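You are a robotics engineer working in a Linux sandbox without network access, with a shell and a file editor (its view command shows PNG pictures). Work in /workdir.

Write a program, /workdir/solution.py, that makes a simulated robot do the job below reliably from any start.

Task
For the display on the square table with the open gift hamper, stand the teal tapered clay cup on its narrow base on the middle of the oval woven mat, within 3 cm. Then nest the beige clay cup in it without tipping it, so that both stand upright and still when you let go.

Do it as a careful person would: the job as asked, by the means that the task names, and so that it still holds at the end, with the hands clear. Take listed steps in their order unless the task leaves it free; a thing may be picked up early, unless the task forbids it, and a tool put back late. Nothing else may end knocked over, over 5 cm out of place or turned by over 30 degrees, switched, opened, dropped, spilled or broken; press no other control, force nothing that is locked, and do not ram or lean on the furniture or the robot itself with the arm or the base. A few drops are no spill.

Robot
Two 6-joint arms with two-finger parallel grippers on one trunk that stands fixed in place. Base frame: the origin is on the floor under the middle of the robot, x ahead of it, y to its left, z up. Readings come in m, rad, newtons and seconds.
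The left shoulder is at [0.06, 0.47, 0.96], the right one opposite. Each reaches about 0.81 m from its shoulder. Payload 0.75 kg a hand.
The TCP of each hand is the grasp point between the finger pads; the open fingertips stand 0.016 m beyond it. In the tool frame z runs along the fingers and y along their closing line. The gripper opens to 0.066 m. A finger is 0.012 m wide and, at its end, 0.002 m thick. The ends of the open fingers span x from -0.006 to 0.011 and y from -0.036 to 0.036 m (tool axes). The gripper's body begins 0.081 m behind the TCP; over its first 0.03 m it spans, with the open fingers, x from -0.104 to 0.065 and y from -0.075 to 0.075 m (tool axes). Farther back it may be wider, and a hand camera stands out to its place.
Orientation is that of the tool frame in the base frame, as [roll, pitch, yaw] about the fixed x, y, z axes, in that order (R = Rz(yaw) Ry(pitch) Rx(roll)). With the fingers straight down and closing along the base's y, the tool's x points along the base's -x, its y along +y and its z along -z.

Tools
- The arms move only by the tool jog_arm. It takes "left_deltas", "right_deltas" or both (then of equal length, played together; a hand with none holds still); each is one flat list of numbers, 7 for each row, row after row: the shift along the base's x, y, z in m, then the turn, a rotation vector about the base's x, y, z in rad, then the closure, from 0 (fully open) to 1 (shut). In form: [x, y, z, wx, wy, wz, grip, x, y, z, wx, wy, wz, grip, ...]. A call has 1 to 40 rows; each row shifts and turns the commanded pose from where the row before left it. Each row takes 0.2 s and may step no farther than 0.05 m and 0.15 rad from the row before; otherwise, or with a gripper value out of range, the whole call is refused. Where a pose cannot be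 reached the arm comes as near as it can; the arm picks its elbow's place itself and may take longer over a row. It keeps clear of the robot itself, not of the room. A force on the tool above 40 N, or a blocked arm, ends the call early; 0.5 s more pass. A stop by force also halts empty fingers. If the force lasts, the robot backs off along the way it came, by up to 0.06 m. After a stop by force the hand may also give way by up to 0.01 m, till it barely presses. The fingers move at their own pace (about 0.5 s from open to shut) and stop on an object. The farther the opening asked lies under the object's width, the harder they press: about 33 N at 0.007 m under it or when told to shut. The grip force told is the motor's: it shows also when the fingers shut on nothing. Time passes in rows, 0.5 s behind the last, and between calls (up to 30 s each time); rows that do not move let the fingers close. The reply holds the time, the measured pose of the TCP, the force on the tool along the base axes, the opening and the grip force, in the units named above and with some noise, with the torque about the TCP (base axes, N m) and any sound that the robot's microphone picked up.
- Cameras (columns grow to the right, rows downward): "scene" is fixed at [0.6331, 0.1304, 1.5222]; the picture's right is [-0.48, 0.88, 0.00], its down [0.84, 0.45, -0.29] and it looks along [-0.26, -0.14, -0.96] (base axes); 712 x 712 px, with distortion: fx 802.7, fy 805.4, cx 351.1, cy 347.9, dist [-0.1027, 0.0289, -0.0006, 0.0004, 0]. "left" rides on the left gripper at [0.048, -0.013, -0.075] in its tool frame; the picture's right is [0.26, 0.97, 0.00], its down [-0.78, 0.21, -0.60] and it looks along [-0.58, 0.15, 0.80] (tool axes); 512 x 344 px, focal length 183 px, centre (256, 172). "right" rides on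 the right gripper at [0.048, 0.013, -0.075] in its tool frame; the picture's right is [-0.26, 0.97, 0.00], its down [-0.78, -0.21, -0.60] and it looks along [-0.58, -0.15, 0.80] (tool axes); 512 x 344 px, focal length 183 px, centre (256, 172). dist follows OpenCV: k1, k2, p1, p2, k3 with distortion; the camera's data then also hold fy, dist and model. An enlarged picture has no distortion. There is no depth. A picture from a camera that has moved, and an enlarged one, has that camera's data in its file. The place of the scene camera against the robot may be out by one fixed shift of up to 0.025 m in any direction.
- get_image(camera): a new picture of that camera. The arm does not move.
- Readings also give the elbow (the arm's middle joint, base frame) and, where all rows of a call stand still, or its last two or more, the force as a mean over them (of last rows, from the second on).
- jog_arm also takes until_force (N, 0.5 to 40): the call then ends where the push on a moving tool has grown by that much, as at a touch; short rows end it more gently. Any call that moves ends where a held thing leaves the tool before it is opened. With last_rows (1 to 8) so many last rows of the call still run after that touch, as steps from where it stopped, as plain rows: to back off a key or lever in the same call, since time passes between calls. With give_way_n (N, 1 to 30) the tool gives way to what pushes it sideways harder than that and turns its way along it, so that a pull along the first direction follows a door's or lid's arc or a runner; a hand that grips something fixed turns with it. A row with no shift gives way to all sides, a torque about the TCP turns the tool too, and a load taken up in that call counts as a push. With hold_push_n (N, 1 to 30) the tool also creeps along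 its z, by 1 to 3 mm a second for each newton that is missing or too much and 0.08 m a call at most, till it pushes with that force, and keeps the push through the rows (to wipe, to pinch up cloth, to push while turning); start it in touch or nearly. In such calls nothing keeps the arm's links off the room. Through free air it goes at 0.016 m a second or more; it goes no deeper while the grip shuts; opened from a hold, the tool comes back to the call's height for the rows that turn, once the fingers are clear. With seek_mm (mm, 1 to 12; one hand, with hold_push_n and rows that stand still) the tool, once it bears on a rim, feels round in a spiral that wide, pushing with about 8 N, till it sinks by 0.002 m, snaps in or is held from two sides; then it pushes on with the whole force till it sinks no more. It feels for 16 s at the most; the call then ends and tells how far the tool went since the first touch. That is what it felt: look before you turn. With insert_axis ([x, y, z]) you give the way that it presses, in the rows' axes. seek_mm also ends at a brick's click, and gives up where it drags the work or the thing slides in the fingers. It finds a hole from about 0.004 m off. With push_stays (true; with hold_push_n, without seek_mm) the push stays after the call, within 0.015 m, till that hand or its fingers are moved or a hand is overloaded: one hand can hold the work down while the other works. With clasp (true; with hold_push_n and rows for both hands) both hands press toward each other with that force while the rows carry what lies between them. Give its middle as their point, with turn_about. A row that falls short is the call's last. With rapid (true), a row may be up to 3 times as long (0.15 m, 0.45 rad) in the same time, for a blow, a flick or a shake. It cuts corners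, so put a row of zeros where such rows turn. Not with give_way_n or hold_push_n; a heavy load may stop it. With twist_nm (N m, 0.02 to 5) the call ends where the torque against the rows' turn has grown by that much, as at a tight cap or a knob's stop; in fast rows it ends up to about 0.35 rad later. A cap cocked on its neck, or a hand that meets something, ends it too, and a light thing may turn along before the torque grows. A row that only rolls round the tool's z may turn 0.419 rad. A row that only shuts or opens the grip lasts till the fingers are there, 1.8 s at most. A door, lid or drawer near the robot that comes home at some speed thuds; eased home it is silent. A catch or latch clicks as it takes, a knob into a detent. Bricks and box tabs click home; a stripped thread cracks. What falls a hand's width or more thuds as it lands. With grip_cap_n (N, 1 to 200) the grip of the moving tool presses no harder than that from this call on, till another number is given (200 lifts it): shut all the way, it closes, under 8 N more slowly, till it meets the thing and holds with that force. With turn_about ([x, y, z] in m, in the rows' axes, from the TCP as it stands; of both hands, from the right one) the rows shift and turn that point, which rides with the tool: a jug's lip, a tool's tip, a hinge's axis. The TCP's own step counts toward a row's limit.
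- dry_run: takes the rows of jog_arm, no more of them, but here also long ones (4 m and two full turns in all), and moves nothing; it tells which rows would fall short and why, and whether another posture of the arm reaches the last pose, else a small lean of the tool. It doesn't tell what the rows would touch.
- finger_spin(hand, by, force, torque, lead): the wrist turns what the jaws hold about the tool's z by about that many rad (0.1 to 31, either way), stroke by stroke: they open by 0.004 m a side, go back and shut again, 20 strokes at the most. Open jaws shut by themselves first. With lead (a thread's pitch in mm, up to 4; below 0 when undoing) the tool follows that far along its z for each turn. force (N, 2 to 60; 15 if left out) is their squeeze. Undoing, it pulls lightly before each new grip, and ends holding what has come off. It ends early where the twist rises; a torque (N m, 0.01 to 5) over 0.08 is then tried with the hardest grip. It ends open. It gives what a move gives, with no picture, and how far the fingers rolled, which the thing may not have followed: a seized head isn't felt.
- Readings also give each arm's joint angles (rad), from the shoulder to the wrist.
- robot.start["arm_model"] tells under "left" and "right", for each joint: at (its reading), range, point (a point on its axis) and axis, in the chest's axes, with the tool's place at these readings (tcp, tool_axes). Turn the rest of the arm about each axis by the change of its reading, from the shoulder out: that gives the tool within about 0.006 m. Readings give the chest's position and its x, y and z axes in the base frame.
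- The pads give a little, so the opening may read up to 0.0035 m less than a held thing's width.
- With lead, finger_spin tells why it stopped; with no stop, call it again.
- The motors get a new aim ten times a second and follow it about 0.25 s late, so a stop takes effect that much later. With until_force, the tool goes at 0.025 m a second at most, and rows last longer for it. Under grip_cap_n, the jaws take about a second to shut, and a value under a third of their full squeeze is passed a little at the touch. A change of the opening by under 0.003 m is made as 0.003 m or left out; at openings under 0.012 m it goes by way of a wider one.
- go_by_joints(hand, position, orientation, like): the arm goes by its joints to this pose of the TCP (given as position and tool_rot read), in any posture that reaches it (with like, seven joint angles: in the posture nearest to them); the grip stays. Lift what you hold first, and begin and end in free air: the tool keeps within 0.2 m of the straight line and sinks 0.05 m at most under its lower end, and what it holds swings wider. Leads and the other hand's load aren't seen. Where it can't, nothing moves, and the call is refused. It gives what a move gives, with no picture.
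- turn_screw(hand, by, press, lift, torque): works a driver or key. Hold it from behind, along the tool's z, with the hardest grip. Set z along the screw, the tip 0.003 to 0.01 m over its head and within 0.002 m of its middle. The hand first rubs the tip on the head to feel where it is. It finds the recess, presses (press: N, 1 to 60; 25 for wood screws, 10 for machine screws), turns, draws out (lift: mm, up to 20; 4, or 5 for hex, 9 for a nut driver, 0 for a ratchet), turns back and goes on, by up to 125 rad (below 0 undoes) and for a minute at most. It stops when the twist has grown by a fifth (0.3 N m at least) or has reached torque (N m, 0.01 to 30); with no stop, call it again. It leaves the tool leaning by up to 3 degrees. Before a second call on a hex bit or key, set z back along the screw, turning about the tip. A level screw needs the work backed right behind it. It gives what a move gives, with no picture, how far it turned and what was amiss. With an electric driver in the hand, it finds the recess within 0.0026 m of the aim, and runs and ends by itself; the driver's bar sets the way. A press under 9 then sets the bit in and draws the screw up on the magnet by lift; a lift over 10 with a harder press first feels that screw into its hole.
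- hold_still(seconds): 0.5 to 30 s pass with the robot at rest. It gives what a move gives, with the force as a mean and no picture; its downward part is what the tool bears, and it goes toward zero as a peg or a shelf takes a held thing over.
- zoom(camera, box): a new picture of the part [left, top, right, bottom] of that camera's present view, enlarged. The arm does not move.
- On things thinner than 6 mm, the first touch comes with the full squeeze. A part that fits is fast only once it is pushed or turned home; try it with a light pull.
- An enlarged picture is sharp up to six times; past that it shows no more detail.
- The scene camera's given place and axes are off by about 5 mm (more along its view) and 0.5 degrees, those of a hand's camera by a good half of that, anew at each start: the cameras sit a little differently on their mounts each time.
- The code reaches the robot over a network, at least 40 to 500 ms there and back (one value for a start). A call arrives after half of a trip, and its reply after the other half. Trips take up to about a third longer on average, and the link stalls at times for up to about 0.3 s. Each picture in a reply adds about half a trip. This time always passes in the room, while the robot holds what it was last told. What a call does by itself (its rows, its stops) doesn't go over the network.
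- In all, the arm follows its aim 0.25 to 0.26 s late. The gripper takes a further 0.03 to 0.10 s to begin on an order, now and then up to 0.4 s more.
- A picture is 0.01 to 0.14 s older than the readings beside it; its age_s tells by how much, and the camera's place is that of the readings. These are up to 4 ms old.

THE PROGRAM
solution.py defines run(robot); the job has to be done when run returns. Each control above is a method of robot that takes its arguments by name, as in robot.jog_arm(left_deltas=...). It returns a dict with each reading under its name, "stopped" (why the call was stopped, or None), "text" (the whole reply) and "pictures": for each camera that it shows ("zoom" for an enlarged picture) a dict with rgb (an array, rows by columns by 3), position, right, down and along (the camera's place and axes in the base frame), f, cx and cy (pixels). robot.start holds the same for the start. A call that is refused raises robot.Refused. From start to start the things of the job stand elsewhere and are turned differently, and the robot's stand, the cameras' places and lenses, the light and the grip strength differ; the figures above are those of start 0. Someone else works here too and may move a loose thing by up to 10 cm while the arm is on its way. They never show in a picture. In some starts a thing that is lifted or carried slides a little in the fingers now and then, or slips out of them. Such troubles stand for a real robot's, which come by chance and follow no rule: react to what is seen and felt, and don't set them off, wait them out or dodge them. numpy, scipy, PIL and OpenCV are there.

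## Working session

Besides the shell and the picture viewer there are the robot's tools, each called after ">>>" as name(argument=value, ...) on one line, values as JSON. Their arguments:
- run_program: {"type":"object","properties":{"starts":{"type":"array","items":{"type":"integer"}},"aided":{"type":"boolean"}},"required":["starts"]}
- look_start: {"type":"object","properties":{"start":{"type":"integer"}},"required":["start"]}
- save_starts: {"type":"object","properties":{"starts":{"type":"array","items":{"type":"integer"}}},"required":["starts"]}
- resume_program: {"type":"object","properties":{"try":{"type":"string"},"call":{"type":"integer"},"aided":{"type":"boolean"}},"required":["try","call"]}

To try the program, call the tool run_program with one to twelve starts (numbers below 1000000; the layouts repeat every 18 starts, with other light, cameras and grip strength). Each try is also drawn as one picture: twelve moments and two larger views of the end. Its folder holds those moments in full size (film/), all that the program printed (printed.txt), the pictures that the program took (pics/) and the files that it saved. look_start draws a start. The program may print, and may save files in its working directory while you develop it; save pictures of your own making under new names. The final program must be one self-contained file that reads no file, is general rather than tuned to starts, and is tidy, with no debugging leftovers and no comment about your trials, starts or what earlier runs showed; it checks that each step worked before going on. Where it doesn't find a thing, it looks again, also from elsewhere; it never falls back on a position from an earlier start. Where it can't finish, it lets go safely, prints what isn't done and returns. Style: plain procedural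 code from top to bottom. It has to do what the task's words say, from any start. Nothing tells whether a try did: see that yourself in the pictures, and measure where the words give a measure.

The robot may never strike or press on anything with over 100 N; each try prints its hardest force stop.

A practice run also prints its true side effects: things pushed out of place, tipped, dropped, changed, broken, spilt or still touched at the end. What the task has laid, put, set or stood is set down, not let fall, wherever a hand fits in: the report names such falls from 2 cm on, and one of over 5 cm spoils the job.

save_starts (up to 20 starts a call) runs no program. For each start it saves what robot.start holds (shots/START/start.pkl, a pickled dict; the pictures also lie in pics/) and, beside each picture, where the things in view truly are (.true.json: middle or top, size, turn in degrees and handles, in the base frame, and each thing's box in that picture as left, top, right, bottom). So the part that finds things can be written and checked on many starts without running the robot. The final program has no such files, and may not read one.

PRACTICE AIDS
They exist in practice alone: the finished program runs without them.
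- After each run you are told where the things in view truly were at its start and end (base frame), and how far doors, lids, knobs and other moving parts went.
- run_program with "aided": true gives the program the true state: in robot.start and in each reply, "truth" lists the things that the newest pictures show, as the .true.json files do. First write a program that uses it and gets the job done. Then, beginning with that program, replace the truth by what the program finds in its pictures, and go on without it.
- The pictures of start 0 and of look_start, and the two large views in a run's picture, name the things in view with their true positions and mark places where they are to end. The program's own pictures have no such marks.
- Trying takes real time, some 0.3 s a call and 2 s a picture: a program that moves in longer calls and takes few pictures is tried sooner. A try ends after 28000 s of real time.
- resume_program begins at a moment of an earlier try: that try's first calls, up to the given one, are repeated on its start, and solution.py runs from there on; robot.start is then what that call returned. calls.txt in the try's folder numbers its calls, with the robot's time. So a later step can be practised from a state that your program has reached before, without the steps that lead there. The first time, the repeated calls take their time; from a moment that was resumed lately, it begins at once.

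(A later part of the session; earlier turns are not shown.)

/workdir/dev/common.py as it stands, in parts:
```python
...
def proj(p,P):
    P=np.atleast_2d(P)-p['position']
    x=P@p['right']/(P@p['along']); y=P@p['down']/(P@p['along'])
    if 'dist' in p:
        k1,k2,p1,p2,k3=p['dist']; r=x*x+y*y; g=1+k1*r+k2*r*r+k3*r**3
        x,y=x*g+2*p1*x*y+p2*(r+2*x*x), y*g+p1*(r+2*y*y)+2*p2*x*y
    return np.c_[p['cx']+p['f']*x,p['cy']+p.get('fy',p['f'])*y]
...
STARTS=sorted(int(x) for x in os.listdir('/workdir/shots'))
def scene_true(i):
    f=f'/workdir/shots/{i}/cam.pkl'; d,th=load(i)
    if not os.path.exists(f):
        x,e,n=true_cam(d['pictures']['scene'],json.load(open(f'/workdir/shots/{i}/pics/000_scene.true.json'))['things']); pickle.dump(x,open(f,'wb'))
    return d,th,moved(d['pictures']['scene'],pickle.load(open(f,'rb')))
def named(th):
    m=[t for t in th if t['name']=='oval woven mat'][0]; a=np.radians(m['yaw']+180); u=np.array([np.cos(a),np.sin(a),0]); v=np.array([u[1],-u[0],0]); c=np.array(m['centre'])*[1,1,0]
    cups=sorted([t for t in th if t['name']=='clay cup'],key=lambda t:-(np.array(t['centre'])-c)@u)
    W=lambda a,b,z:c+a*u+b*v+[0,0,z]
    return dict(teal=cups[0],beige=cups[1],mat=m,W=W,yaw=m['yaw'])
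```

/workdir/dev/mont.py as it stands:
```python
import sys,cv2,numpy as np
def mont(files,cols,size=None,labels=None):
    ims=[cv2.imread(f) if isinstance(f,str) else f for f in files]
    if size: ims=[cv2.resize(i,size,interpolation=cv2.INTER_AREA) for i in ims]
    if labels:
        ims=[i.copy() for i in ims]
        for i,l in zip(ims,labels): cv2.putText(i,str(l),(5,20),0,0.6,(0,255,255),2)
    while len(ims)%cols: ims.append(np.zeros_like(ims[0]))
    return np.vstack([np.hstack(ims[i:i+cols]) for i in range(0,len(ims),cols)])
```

View /workdir/view/a.png

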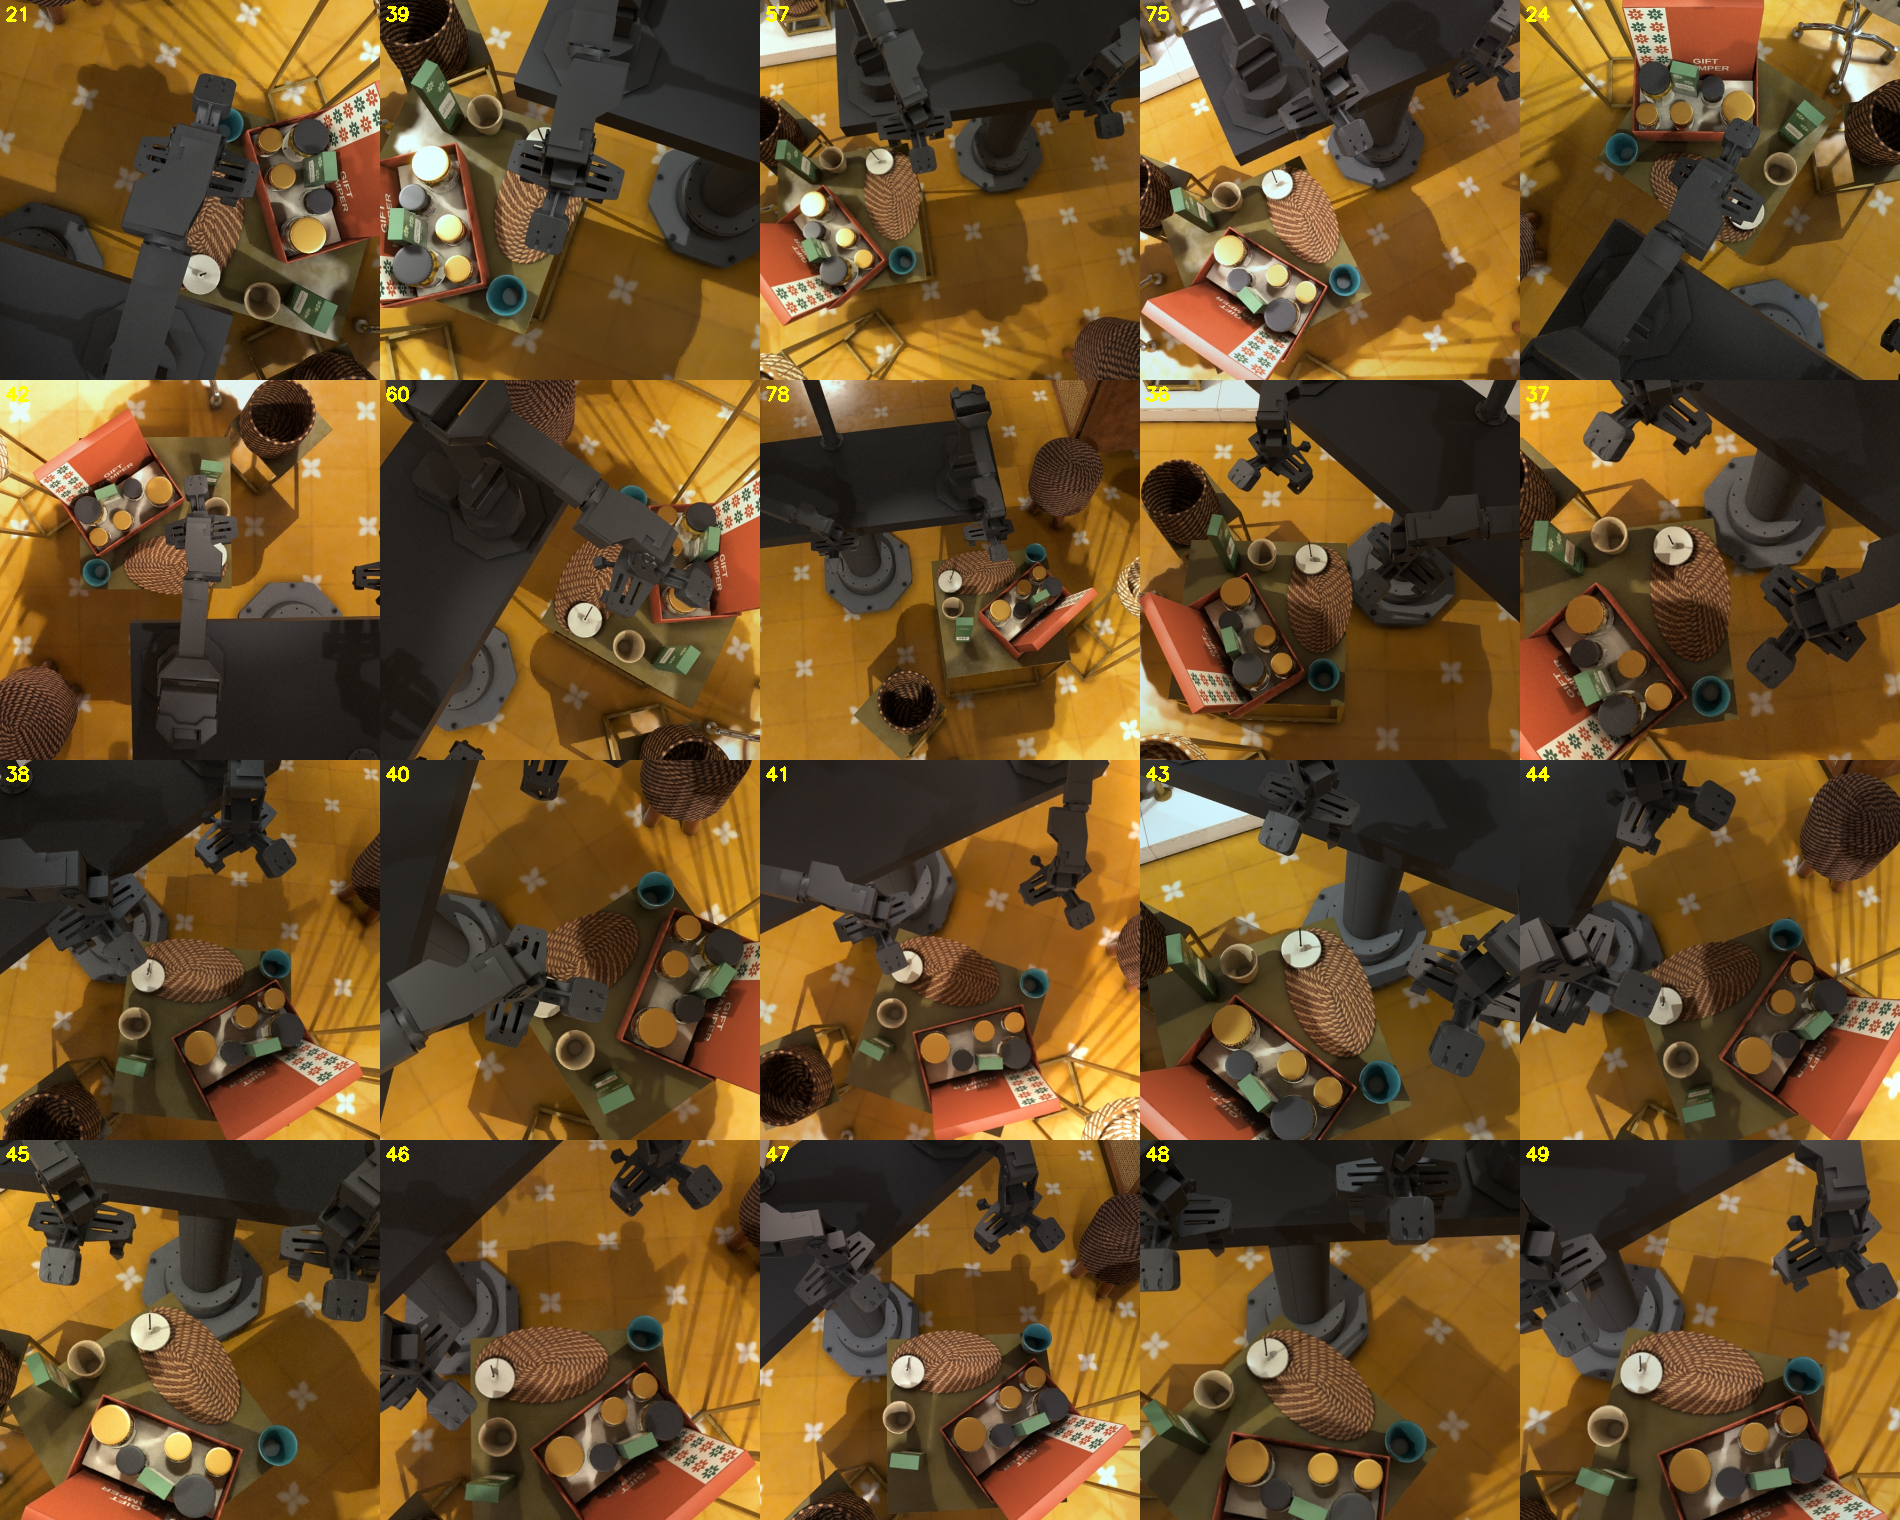

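```bash
cd /workdir; mkdir -p src; cat > src/a_head.py <<'E'
"""Stand the teal clay cup on the middle of the woven mat, then nest the beige cup in it."""
import cv2
import numpy as np
from scipy.ndimage import map_coordinates
from scipy.spatial.transform import Rotation

HANDS = ("left", "right")
UP = np.array([0.0, 0.0, 1.0])

# Sizes of the furniture and the things, in m.
TABLE_TOP = 0.62
MAT_HALF = (0.154, 0.088)
MAT_THICK = 0.006
CUP_HEIGHT = 0.081
RIM_RADIUS = 0.038
MOUTH_RADIUS = 0.0348
WALL_RADIUS = 0.034
WALL_LEAN = np.radians(5)
CUP_OVAL = np.array([1.026, 0.974, 1.0])
CUP_RINGS = ((0.021, -0.081), (0.032, -0.0415), (0.0355, -0.004))  # radius, height from the rim
CUP_FLOOR = (0.0185, -0.075)
NEST_RISE = 0.036
HOLDER_RADIUS = 0.045
STICK_HEIGHT = 0.168
STICK_SWAY = 0.022
CARTON_HALF = (0.0275, 0.013, 0.1175)
HAMPER_HALF = (0.145, 0.1, 0.0525)

# Middle and spread of each colour in log(red / green) and log(green / blue).
COLOURS = {
    "teal": ((-0.70, 0.02), (0.42, 0.22)),
    "beige": ((0.22, 0.40), (0.12, 0.16)),
    "white": ((0.03, 0.13), (0.11, 0.11)),
    "green": ((-0.17, 0.45), (0.19, 0.24)),
    "red": ((0.82, 0.52), (0.20, 0.22)),
    "woven": ((0.42, 0.46), (0.14, 0.18)),
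    "olive": ((0.19, 0.64), (0.10, 0.17)),
    "ochre": ((0.45, 1.25), (0.30, 0.45)),
}


# ---------------------------------------------------------------- geometry

def unit(v):
    return v / np.maximum(np.linalg.norm(v, axis=-1, keepdims=True), 1e-9)


def turned(vector):
    """Rotation matrices of rotation vectors."""
    vector = np.asarray(vector, float)
    return Rotation.from_rotvec(vector.reshape(-1, 3)).as_matrix().reshape(vector.shape + (3,))


def turn_between(a, b):
    """Rotation vector that takes the axes a to the axes b."""
    return Rotation.from_matrix(b @ a.T).as_rotvec()


def righting(axis):
    """Rotation vector that makes a nearly upright axis vertical."""
    across = np.cross(axis, UP)
    return unit(across) * np.arctan2(np.linalg.norm(across), axis[2])


def ring(radius, height, count):
    angle = np.linspace(0, 2 * np.pi, count, endpoint=False)
    return np.c_[radius * np.cos(angle), radius * np.sin(angle), np.full(count, height)]


def lattice(*axes):
    return np.stack(np.meshgrid(*axes, indexing="ij"), -1).reshape(-1, len(axes))


def level_distance(a, b):
    return np.linalg.norm((a - b)[..., :2], axis=-1)


def climb(score, start, spread, rounds=10, count=160):
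    """Best parameters near start, by cross-entropy search; score takes many rows at once."""
    rng = np.random.default_rng(0)
    mean, cover = np.zeros(len(start)), np.eye(len(start))
    for _ in range(rounds):
        tries = rng.multivariate_normal(mean, cover, count)
        best = tries[np.argsort(-score(start + tries * spread))[:count // 8]]
        cover = 0.35 * cover + 0.65 * (best - mean).T @ (best - mean) / len(best)
        mean = best.mean(0)
    found = start + mean * spread
    return found, score(found[None])[0]


E
cat > src/b_see.py <<'E'
# ---------------------------------------------------------------- pictures

def project(view, points):
    rel = points - view["position"]
    depth = np.maximum(rel @ view["along"], 1e-3)
    x, y = rel @ view["right"] / depth, rel @ view["down"] / depth
    if view.get("dist") is not None:
        k1, k2, p1, p2, k3 = view["dist"]
        r = x * x + y * y
        gain = 1 + r * (k1 + r * (k2 + r * k3))
        x, y = (x * gain + 2 * p1 * x * y + p2 * (r + 2 * x * x),
                y * gain + 2 * p2 * x * y + p1 * (r + 2 * y * y))
    pixels = np.stack([view["cx"] + view["f"] * x, view["cy"] + view.get("fy", view["f"]) * y], -1)
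    return np.clip(pixels - 0.5, -9000, 9000)


def on_plane(view, pixels, height):
    """Points at a height that the pixels look at."""
    lens = np.array([[view["f"], 0, view["cx"]], [0, view.get("fy", view["f"]), view["cy"]], [0, 0, 1.0]])
    flat = cv2.undistortPoints(np.array(pixels, float).reshape(-1, 1, 2) + 0.5, lens, view.get("dist"))[:, 0]
    rays = flat[:, :1] * view["right"] + flat[:, 1:] * view["down"] + view["along"]
    return view["position"] + rays * (height - view["position"][2]) / np.minimum(rays[:, 2:], -1e-3)


def sample(field, pixels):
    return map_coordinates(field, [pixels[..., 1], pixels[..., 0]], order=1)


def blurred(field, sigma):
    return cv2.GaussianBlur(field.astype(np.float32), (0, 0), sigma)


def hide(view, points):
    """Leave out the part of a picture that the convex body of these points covers."""
    hull = cv2.convexHull(project(view, points).round().astype(np.int32))
    cv2.fillConvexPoly(view["free"], hull, 0.0)
    cv2.polylines(view["free"], [hull], True, 0.0, 5)


def prepare(picture):
    """A picture with its colour ratios, its edges at two scales and a mask of what may be used."""
    view = dict(picture)
    rgb = np.asarray(picture["rgb"], np.float32)
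    soft = blurred(rgb, 1.0) + 4
    view["ratios"] = np.log(soft[..., :2] / soft[..., 1:])
    view["bright"] = soft.mean(2)
    view["free"] = np.ones(rgb.shape[:2], np.float32)
    view["edges"] = []
    for sigma in (2.0, 0.9):
        lifted = blurred(np.sqrt(rgb / 255), sigma)
        gx, gy = np.gradient(lifted, axis=1), np.gradient(lifted, axis=0)
        size = np.sqrt((gx * gx + gy * gy).sum(2)) + 1e-6
        scale = size * (np.sqrt(blurred(size * size, 3 * sigma)) + 0.012 / sigma)
        view["edges"].append(((gy * gy - gx * gx).sum(2) / scale, -2 * (gx * gy).sum(2) / scale))
    return view


def likeness(view, colour):
    """Per pixel, from 0 to 1, how well it matches a colour."""
    middle, spread = COLOURS[colour]
    off = (((view["ratios"] - middle) / spread) ** 2).sum(2)
    return view["free"] / (1 + off ** 3)


def edge_match(view, scale, starts, ends):
    """How strongly the picture shows an edge along each short line in space."""
    a, b = project(view, starts), project(view, ends)
    middle, (dx, dy) = (a + b) / 2, np.moveaxis(unit(b - a), -1, 0)
    even, odd = view["edges"][scale]
    match = sample(even, middle) * (dx * dx - dy * dy) + sample(odd, middle) * 2 * dx * dy
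    return match * sample(view["free"], middle)


# ---------------------------------------------------------------- cups in pictures
# A cup is a dict: "rim" is the middle of its rim, "axes" has its long way as x and its axis as z.

def upright(rim, spin=0.0):
    return {"rim": np.array(rim, float), "axes": turned(UP * spin)}


def cup_points(cup, local):
    return cup["rim"] + (local * CUP_OVAL) @ cup["axes"].T


def cup_body(cup, count=24):
    return cup_points(cup, np.vstack([ring(r, h, count) for r, h in CUP_RINGS + ((RIM_RADIUS, 0),)]))


def cup_lines(view, cup):
    """The lines of a cup that a camera sees, in the cup's axes: starts, ends and weights."""
    def within(local, radius):
        outline = project(view, cup_points(cup, ring(radius, 0, 32))).astype(np.float32)
        return np.array([cv2.pointPolygonTest(outline, (float(u), float(v)), False) > 0
                         for u, v in project(view, cup_points(cup, local))])

    parts = [(loop, np.roll(loop, -1, 0), weight) for loop, weight in
             ((ring(RIM_RADIUS, 0, 56), 1.0), (ring(MOUTH_RADIUS, 0, 40), 0.6))]
    floor = ring(*CUP_FLOOR, 24)
    seen = within(floor, MOUTH_RADIUS - 0.002)
    parts.append((floor[seen], np.roll(floor, -1, 0)[seen], 0.5))
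    body = np.vstack([ring(r, h, 36) for r, h in CUP_RINGS])
    hull = body[cv2.convexHull(project(view, cup_points(cup, body)).astype(np.float32), returnPoints=False)[:, 0]]
    for a, b in zip(hull, np.roll(hull, -1, 0)):
        steps = np.linspace(a, b, 2 + int(np.linalg.norm(b - a) / 0.006))
        seen = ~within((steps[1:] + steps[:-1]) / 2, RIM_RADIUS + 0.002)
        parts.append((steps[:-1][seen], steps[1:][seen], 0.6))
    weights = np.concatenate([np.full(len(a), weight) for a, _, weight in parts])
    return (np.vstack([p[0] for p in parts]) * CUP_OVAL, np.vstack([p[1] for p in parts]) * CUP_OVAL,
            weights / weights.sum())


def fit_cup(view, colour, guess, shift, tilt, spin):
    """Fit a cup's lines to a picture; shift, tilt and spin tell how far off the guess may be."""
    doubt = np.r_[np.broadcast_to(shift, 3), tilt, tilt, spin]
    found = np.zeros(6)

    def posed(x):
        return guess["rim"] + x[..., :3], turned(x[..., 3:] * [1, 1, 0]) @ guess["axes"] @ turned(x[..., 3:] * UP)

    for scale, spread in ((0, np.minimum(doubt, [0.004, 0.004, 0.005, 0.06, 0.06, 0.8])),
                          (1, np.minimum(doubt, [0.001, 0.001, 0.002, 0.03, 0.03, 0.5]))):
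        starts, ends, weights = cup_lines(view, dict(zip(("rim", "axes"), posed(found))))

        def score(x):
            rim, axes = posed(x)
            a, b = (rim[:, None] + p @ axes.transpose(0, 2, 1) for p in (starts, ends))
            return edge_match(view, scale, a, b) @ weights - 0.008 * ((x / doubt) ** 2).sum(1)

        found, value = climb(score, found, spread, rounds=14, count=200)
    cup = dict(zip(("rim", "axes"), posed(found)), value=value)
    rim = cup_points(cup, ring(RIM_RADIUS, 0, 56))
    lip = project(view, cup_points(cup, np.vstack([ring(0.0362, 0, 56), ring(0.032, 0, 56)])))
    cup["seen"] = sample(view["free"], project(view, rim)).mean()
    cup["sharp"] = edge_match(view, 1, rim, np.roll(rim, -1, 0)).mean() / max(cup["seen"], 0.01)
    cup["tint"] = sample(likeness(view, colour), lip).sum() / max(sample(view["free"], lip).sum(), 1)
    return cup


def convincing(cup):
    return cup["seen"] > 0.25 and cup["sharp"] > 0.4 and cup["tint"] > 0.3


def round_places(view, tint, radius, places, count):
    """Those of the places, a few apart, that look most like the middle of a tinted, level circle."""
    edge = ring(radius, 0, 28)
    inside = np.vstack([ring(radius * 0.93, 0, 14), ring(radius * 0.75, 0, 10)])
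    colour = sample(tint, project(view, places[:, None] + inside)).mean(1)
    keep = np.argsort(-colour)[:6000]
    places = places[keep]
    match = edge_match(view, 0, places[:, None] + edge, places[:, None] + np.roll(edge, -1, 0)).mean(1)
    value = np.maximum(match, 0) * (0.15 + colour[keep])
    best = []
    for _ in range(count):
        k = np.argmax(value)
        best.append((places[k], value[k]))
        value = np.where(np.linalg.norm(places - places[k], axis=1) < 0.009, -1, value)
    return best


def spot_cup(view, colour, guess, reach, tilt=0.07, spin=0.3, rise=0.012):
    """Search a picture for a cup within reach of a guess. None where it isn't there."""
    steps = np.arange(-reach, reach + 1e-6, 0.002 if reach < 0.05 else 0.003)
    places = guess["rim"] + lattice(steps, steps, np.linspace(-rise, rise, 1 + 2 * int(rise / 0.006)))
    fits = [fit_cup(view, colour, dict(guess, rim=place), [0.01, 0.01, rise], tilt, spin)
            for place, _ in round_places(view, likeness(view, colour), RIM_RADIUS - 0.001, places, 3)]
    return max(filter(convincing, fits), key=lambda cup: cup["value"], default=None)


# ---------------------------------------------------------------- the display in the scene picture
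# The other things are [x, y, turn] on the table.

def placed(pose, points):
    pose = np.asarray(pose)
    foot = np.stack([pose[..., 0], pose[..., 1], np.full(pose.shape[:-1], TABLE_TOP)], -1)
    return foot[..., None, :] + points @ np.swapaxes(turned(pose[..., 2:] * UP), -1, -2)


def fit_thing(view, field, points, weights, height, turns):
    """Pose on the table at which weighted points gather most of a field, and how much that is."""
    pixel = np.linalg.norm(np.diff(on_plane(view, [[view["cx"], view["cy"]], [view["cx"] + 1, view["cy"]]], height), axis=0))
    coarse, stride = blurred(field, 0.007 / pixel), max(1, int(0.012 / pixel))
    rows, columns = np.nonzero(cv2.dilate(coarse, None, iterations=stride)[::stride, ::stride] > 0.2)
    if not len(rows):
        return None, 0.0
    places = on_plane(view, np.c_[columns, rows] * stride, height)[:, :2]
    poses = np.vstack([np.c_[places, np.full(len(places), turn)] for turn in turns])

    def gathered(source, x):
        return np.concatenate([sample(source, project(view, placed(part, points))) @ weights
                               for part in np.array_split(x, 1 + len(x) // 2000)])

    value, fine, fits = gathered(coarse, poses), blurred(field, 0.002 / pixel), []
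    for _ in range(3):
        k = np.argmax(value)
        fits.append(climb(lambda x: gathered(fine, x), poses[k], np.array([0.012, 0.012, 0.15])))
        value[(level_distance(poses, poses[k]) < 0.04) & (np.cos(poses[:, 2] - poses[k, 2]) > 0.8)] = -9
    return max(fits, key=lambda fit: fit[1])


def find_mat(view):
    woven = likeness(view, "woven")
    field = woven - np.maximum(likeness(view, "olive"), likeness(view, "ochre"))
    oval = ring(1, 1, 48) * [*MAT_HALF, MAT_THICK]
    outward = unit(oval / np.square([*MAT_HALF, np.inf]))
    points = np.vstack([oval[::2] * [0.3, 0.3, 1], oval[::2] * [0.65, 0.65, 1],
                        oval - 0.005 * outward, oval + 0.005 * outward])
    weights = np.r_[np.ones(96), -np.ones(48)] / 144
    pose, value = fit_thing(view, field, points, weights, TABLE_TOP, np.arange(0, np.pi, np.pi / 12))
    return pose if value > 0.3 else None


def hamper_shape():
    """Points on the hamper's walls and on its lid, which leans at the back."""
    x, y, z = HAMPER_HALF
    along, across, heights = np.linspace(-x, x, 12), np.linspace(-y, y, 8), [0.01, z, 2 * z - 0.005, 2 * z]
    lid = lattice(0.93 * along[::2], [0.0], np.linspace(0.11, 0.28, 6))
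    lid[:, 1] = 0.05 + 0.23 * lid[:, 2]
    return np.vstack([lattice(along, [-y + 0.002], heights), lattice([-x + 0.002, x - 0.002], across, heights), lid])


def find_hamper(view):
    red = likeness(view, "red")
    count, labels, stats, _ = cv2.connectedComponentsWithStats(
        cv2.morphologyEx((red > 0.5).astype(np.uint8), cv2.MORPH_CLOSE, np.ones((3, 3))))
    if count < 2:
        return None
    blob = (labels == 1 + np.argmax(stats[1:, cv2.CC_STAT_AREA])).astype(np.uint8)
    outline = np.zeros_like(red)
    cv2.fillConvexPoly(outline, cv2.convexHull(cv2.findNonZero(blob)), 1.0)
    field = outline * (0.3 + 0.7 * red) - np.maximum(likeness(view, "olive"), likeness(view, "ochre")) * (1 - outline)
    points = hamper_shape()
    pose, value = fit_thing(view, field, points, np.full(len(points), 1 / len(points)),
                            TABLE_TOP + 0.1, np.arange(0, 2 * np.pi, np.pi / 12))
    return pose if value > 0.35 else None


def find_carton(view):
    """The tall green incense box that stands on the table."""
    field = likeness(view, "green") - np.maximum(likeness(view, "olive"), likeness(view, "ochre"))
    x, y, z = CARTON_HALF
    points = lattice(np.linspace(-x, x, 4) * 0.9, [-0.8 * y, 0.8 * y], np.linspace(0.01, 2 * z, 8))
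    weights = 1 + 3.0 * (points[:, 2] > 2 * z - 0.01)
    pose, value = fit_thing(view, field, points, weights / weights.sum(), TABLE_TOP + 2 * z, np.arange(0, np.pi, np.pi / 6))
    return pose if value > 0.2 else None


def plane_places(view, height):
    """Places at a height, 3 mm apart, all over a picture."""
    rows, columns = view["free"].shape
    corners = on_plane(view, lattice([0, columns], [0, rows]), height)
    low, high = np.maximum(corners.min(0), -1.0), np.minimum(corners.max(0), 1.0)
    return lattice(np.arange(low[0], high[0], 0.003), np.arange(low[1], high[1], 0.003), [height])


def find_holder(view):
    """The white dish that holds the incense stick."""
    tint = likeness(view, "white") * np.clip(view["bright"] / 60 - 1, 0, 1)
    (place, value), = round_places(view, tint, HOLDER_RADIUS, plane_places(view, TABLE_TOP + 0.015), 1)
    return np.r_[place[:2], 0.0] if value > 0.15 else None


E
cat > dev/build.sh <<'E'
#!/bin/bash
cd /workdir; cat src/[a-y]_*.py > dev/sol.py
if [ "$1" = final ]; then cp dev/sol.py solution.py; elif [ -n "$1" ]; then cat dev/sol.py $1 > solution.py; fi
E
chmod +x dev/build.sh; dev/build.sh
cat > dev/t_scene.py <<'E'
from common import *
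import sol as S, time
np.set_printoptions(suppress=True,linewidth=200,precision=1)
L=[int(x) for x in sys.argv[1:]] or STARTS
for i in L:
    d,th,p=scene_true(i); N=named(th); W=N['W']; t0=time.time()
    v=S.prepare(p); o=[]
    def err(pose,c,yaw,per):
        if pose is None: return '   none   '
        return '%4.0f mm %3.0f'%(1000*np.linalg.norm(pose[:2]-c[:2]),(np.degrees(pose[2])-yaw+per/2)%per-per/2)
    m=S.find_mat(v); o.append('mat '+err(m,W(0,0,0),N['yaw'],180))
    h=S.find_hamper(v); o.append('hamper '+err(h,W(.15,.19,0),N['yaw']+33,360))
    if h is not None: S.hide(v,S.placed(h,S.hamper_shape()))
    c=S.find_carton(v); o.append('carton '+err(c,W(-.093,.247,0),N['yaw']-8,180))
    c=S.find_holder(v); o.append('holder '+err(c,W(-.106,.027,0),0,1))
    for col in('teal','beige'):
        b=S.round_places(v,S.likeness(v,col),0.037,S.plane_places(v,0.701),6)
        ds=[np.linalg.norm(q[:2]-N[col]['centre'][:2]) for q,_ in b]
        other=max([val for (q,val),dd in zip(b,ds) if dd>0.03]+[0])
        o.append('%s %3.0f %.2f/%.2f'%(col,1000*ds[0],b[0][1],other))
    print(i,' | '.join(o),'%.1fs'%(time.time()-t0),flush=True)
E
cd dev; time python3 t_scene.py
```

```text
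0 mat    1 mm   0 | hamper    none    | carton  268 mm  75 | holder    2 mm   0 | teal   3 0.98/0.00 | beige   3 1.05/0.00 1.9s
1 mat    3 mm   1 | hamper    none    | carton  272 mm  27 | holder    1 mm   0 | teal   3 1.02/0.00 | beige   4 1.12/0.00 1.5s
2 mat    2 mm   0 | hamper    none    | carton  273 mm  28 | holder    2 mm   0 | teal   1 0.89/0.00 | beige   3 1.15/0.39 1.4s
3 mat    2 mm  -0 | hamper    none    | carton   33 mm -70 | holder    1 mm   0 | teal   2 1.15/0.00 | beige   2 0.74/0.28 1.4s
4 mat    1 mm   1 | hamper  171 mm 180 | carton   20 mm -83 | holder    3 mm   0 | teal   5 0.48/0.00 | beige   2 0.88/0.62 1.9s
5 mat    3 mm   5 | hamper    none    | carton  266 mm  57 | holder    1 mm   0 | teal   3 1.04/0.00 | beige   3 1.23/0.35 1.5s
6 mat    1 mm   0 | hamper  262 mm  60 | carton   24 mm  71 | holder    1 mm   0 | teal   4 1.12/0.00 | beige   4 0.58/0.45 1.3s
7 mat    1 mm   0 | hamper    none    | carton   10 mm  63 | holder    1 mm   0 | teal   4 1.02/0.00 | beige   2 1.06/0.00 1.8s
8 mat    6 mm  -1 | hamper    2 mm   0 | carton    1 mm   2 | holder  323 mm   0 | teal   3 0.81/0.00 | beige   4 1.21/0.00 2.0s
9 mat    1 mm   0 | hamper  165 mm 151 | carton   10 mm  57 | holder    1 mm   0 | teal   2 0.97/0.00 | beige   2 0.77/0.34 2.3s
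10 mat    3 mm  -0 | hamper    none    | carton    2 mm   2 | holder    1 mm   0 | teal   3 1.04/0.00 | beige   3 1.04/0.00 1.4s
11 mat    1 mm  -0 | hamper    none    | carton  275 mm  33 | holder    2 mm   0 | teal   1 0.93/0.00 | beige   4 1.00/0.00 0.9s
12 mat    0 mm   0 | hamper    none    | carton  262 mm -54 | holder    2 mm   0 | teal   2 1.01/0.00 | beige   4 0.76/0.41 0.9s
13 mat    2 mm   0 | hamper  187 mm 172 | carton   21 mm -83 | holder    2 mm   0 | teal   3 0.59/0.00 | beige   3 1.02/0.53 1.9s
14 mat    3 mm   1 | hamper   81 mm -177 | carton    1 mm   3 | holder    1 mm   0 | teal   3 1.09/0.00 | beige   5 1.08/0.00 3.0s
15 mat    3 mm  -0 | hamper  197 mm -179 | carton    none    | holder    2 mm   0 | teal   4 1.24/0.00 | beige   6 0.64/0.29 1.9s
16 mat    1 mm  -0 | hamper    none    | carton    4 mm  49 | holder    1 mm   0 | teal   3 1.00/0.00 | beige   5 1.20/0.00 1.2s
17 mat    2 mm   1 | hamper   21 mm -178 | carton    1 mm   2 | holder    1 mm   0 | teal   3 1.15/0.00 | beige   2 1.05/0.00 2.4s
18 mat    2 mm   0 | hamper    none    | carton  261 mm -66 | holder    1 mm   0 | teal   2 0.85/0.00 | beige   2 1.08/0.00 2.0s
19 mat    6 mm  -1 | hamper    none    | carton  261 mm  39 | holder    0 mm   0 | teal   3 0.83/0.00 | beige   4 0.95/0.31 1.7s
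20 mat    2 mm  -0 | hamper    3 mm  -1 | carton    0 mm   4 | holder    1 mm   0 | teal   1 1.18/0.00 | beige   3 1.34/0.00 1.9s
21 mat    none    | hamper    none    | carton    3 mm  -4 | holder    1 mm   0 | teal   2 0.38/0.00 | beige   4 0.97/0.34 1.3s
22 mat  624 mm  41 | hamper    3 mm   1 | carton    1 mm   0 | holder    2 mm   0 | teal   4 1.14/0.00 | beige   4 1.15/0.00 2.7s
23 mat    4 mm  -1 | hamper    2 mm   0 | carton    1 mm   1 | holder    1 mm   0 | teal   2 0.98/0.00 | beige   4 1.08/0.00 1.7s
24 mat    none    | hamper   68 mm  91 | carton    2 mm  -1 | holder  447 mm   0 | teal   4 1.12/0.00 | beige   4 1.16/0.48 1.6s
25 mat    2 mm   1 | hamper    none    | carton  276 mm  27 | holder    1 mm   0 | teal   4 0.94/0.00 | beige   3 0.94/0.28 1.8s
26 mat    3 mm  -1 | hamper  171 mm 171 | carton   19 mm  84 | holder    0 mm   0 | teal   4 0.94/0.00 | beige   3 1.36/0.62 2.0s
27 mat    1 mm   0 | hamper  160 mm 157 | carton    1 mm  46 | holder    1 mm   0 | teal   2 1.06/0.00 | beige   3 0.98/0.00 1.6s
28 mat    1 mm   0 | hamper    none    | carton    4 mm  53 | holder    2 mm   0 | teal   5 1.04/0.00 | beige   4 1.01/0.45 1.6s
29 mat    2 mm   0 | hamper   46 mm -93 | carton    1 mm   1 | holder    1 mm   0 | teal   2 1.11/0.00 | beige   3 1.18/0.00 1.8s
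30 mat    1 mm  -0 | hamper  106 mm 179 | carton   10 mm  73 | holder    1 mm   0 | teal   4 0.87/0.00 | beige   5 1.20/0.00 2.5s
31 mat    1 mm   0 | hamper    none    | carton  391 mm   3 | holder    0 mm   0 | teal   3 1.13/0.00 | beige   3 0.97/0.43 2.4s
32 mat    1 mm   1 | hamper    none    | carton  265 mm  39 | holder    1 mm   0 | teal   3 1.01/0.00 | beige   4 1.21/0.38 1.3s
33 mat    2 mm   0 | hamper    3 mm   0 | carton   16 mm  -3 | holder    2 mm   0 | teal   4 1.12/0.00 | beige   5 1.07/0.00 2.6s
34 mat    1 mm   1 | hamper    none    | carton  273 mm  28 | holder    1 mm   0 | teal   4 0.98/0.00 | beige   2 0.99/0.00 1.1s
35 mat    0 mm  -1 | hamper   58 mm  91 | carton    5 mm  11 | holder    1 mm   0 | teal   3 1.15/0.00 | beige   3 1.09/0.00 1.5s
36 mat    2 mm  -0 | hamper    none    | carton  266 mm  35 | holder    2 mm   0 | teal   3 0.96/0.00 | beige   2 0.95/0.41 2.3s
37 mat    2 mm   1 | hamper    none    | carton    7 mm  57 | holder    1 mm   0 | teal   3 0.90/0.00 | beige   2 0.99/0.32 1.4s
38 mat    2 mm  -0 | hamper    none    | carton  267 mm  27 | holder    1 mm   0 | teal   1 0.92/0.00 | beige   3 1.15/0.00 2.2s
39 mat    none    | hamper    none    | carton   19 mm  61 | holder  273 mm   0 | teal   2 1.27/0.00 | beige   4 0.77/0.00 1.2s
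40 mat  513 mm   3 | hamper   59 mm  93 | carton    0 mm   0 | holder  295 mm   0 | teal   1 1.04/0.00 | beige   1 1.14/0.00 1.4s
41 mat    5 mm  -1 | hamper   46 mm 180 | carton    1 mm   1 | holder    1 mm   0 | teal   2 0.80/0.00 | beige   6 1.13/0.00 2.1s
42 mat   68 mm -26 | hamper    4 mm 180 | carton    1 mm   2 | holder    1 mm   0 | teal   4 0.98/0.00 | beige   6 0.43/0.29 1.5s
43 mat    4 mm   1 | hamper    none    | carton  265 mm  47 | holder    2 mm   0 | teal   2 1.00/0.00 | beige   3 0.91/0.43 1.4s
44 mat    5 mm   1 | hamper   62 mm  91 | carton    1 mm   0 | holder    1 mm   0 | teal   3 0.95/0.00 | beige   4 1.10/0.00 1.8s
45 mat    1 mm   0 | hamper    none    | carton  272 mm  27 | holder    0 mm   0 | teal   2 1.12/0.00 | beige   5 1.08/0.00 1.4s
46 mat    2 mm   0 | hamper    2 mm  -0 | carton    1 mm   2 | holder    2 mm   0 | teal   2 1.16/0.00 | beige   4 1.08/0.00 1.6s
47 mat    2 mm   0 | hamper    none    | carton  276 mm  24 | holder    1 mm   0 | teal   2 1.17/0.00 | beige   3 1.08/0.00 2.6s
48 mat    2 mm   0 | hamper    none    | carton  272 mm  28 | holder    1 mm   0 | teal   4 0.92/0.00 | beige   5 1.15/0.33 1.4s
49 mat    2 mm   0 | hamper    none    | carton  270 mm  26 | holder    1 mm   0 | teal   3 0.94/0.00 | beige   5 0.99/0.00 1.5s
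50 mat    1 mm   1 | hamper  175 mm 179 | carton   21 mm  84 | holder    3 mm   0 | teal   1 0.85/0.00 | beige   3 1.14/0.39 2.3s
51 mat    1 mm  -0 | hamper    none    | carton  272 mm  28 | holder    2 mm   0 | teal   3 0.89/0.00 | beige   4 1.04/0.34 1.5s
52 mat    2 mm  -1 | hamper    none    | carton  275 mm  24 | holder    1 mm   0 | teal   3 0.96/0.00 | beige   3 1.03/0.45 1.3s
53 mat    1 mm   1 | hamper  148 mm 177 | carton    4 mm  -3 | holder    2 mm   0 | teal   4 1.02/0.00 | beige   4 1.09/0.00 1.9s
57 mat    0 mm   1 | hamper    none    | carton    3 mm  52 | holder    1 mm   0 | teal   4 1.21/0.00 | beige   5 0.76/0.38 3.1s
60 mat    2 mm  -1 | hamper   14 mm -97 | carton    1 mm  -2 | holder    1 mm   0 | teal   4 0.36/0.14 | beige   4 1.18/0.00 2.0s
75 mat    2 mm   1 | hamper    none    | carton  277 mm  32 | holder    3 mm   0 | teal   4 1.19/0.00 | beige   4 0.75/0.00 2.6s
78 mat    2 mm   0 | hamper    none    | carton    2 mm  -1 | holder    2 mm   0 | teal   4 1.24/0.00 | beige   4 1.21/0.61 2.6s
real	1m45.775s
user	1m23.894s
sys	0m21.765s
```

```bash
cd /workdir/dev; python3 - <<'E'
from common import *
import sol as S
ims=[]
for i in(0,4,13,14,15,3,22,78):
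    d,th,p=scene_true(i); N=named(th); W=N['W']; v=S.prepare(p)
    im=(255*np.dstack([S.likeness(v,'woven'),S.likeness(v,'green'),S.likeness(v,'red')])+50*np.maximum(S.likeness(v,'olive'),S.likeness(v,'ochre'))[...,None]).clip(0,255).astype(np.uint8).copy()
    for q in S.project(v,S.placed(np.r_[W(.15,.19,0)[:2],np.radians(N['yaw']+33)],S.hamper_shape())): cv2.circle(im,(int(q[0]),int(q[1])),2,(0,255,255),-1)
    ims.append(im)
cv2.imwrite('../view/a.png',mont(ims,4,(480,480)))
E
```

```text
(no output)
```

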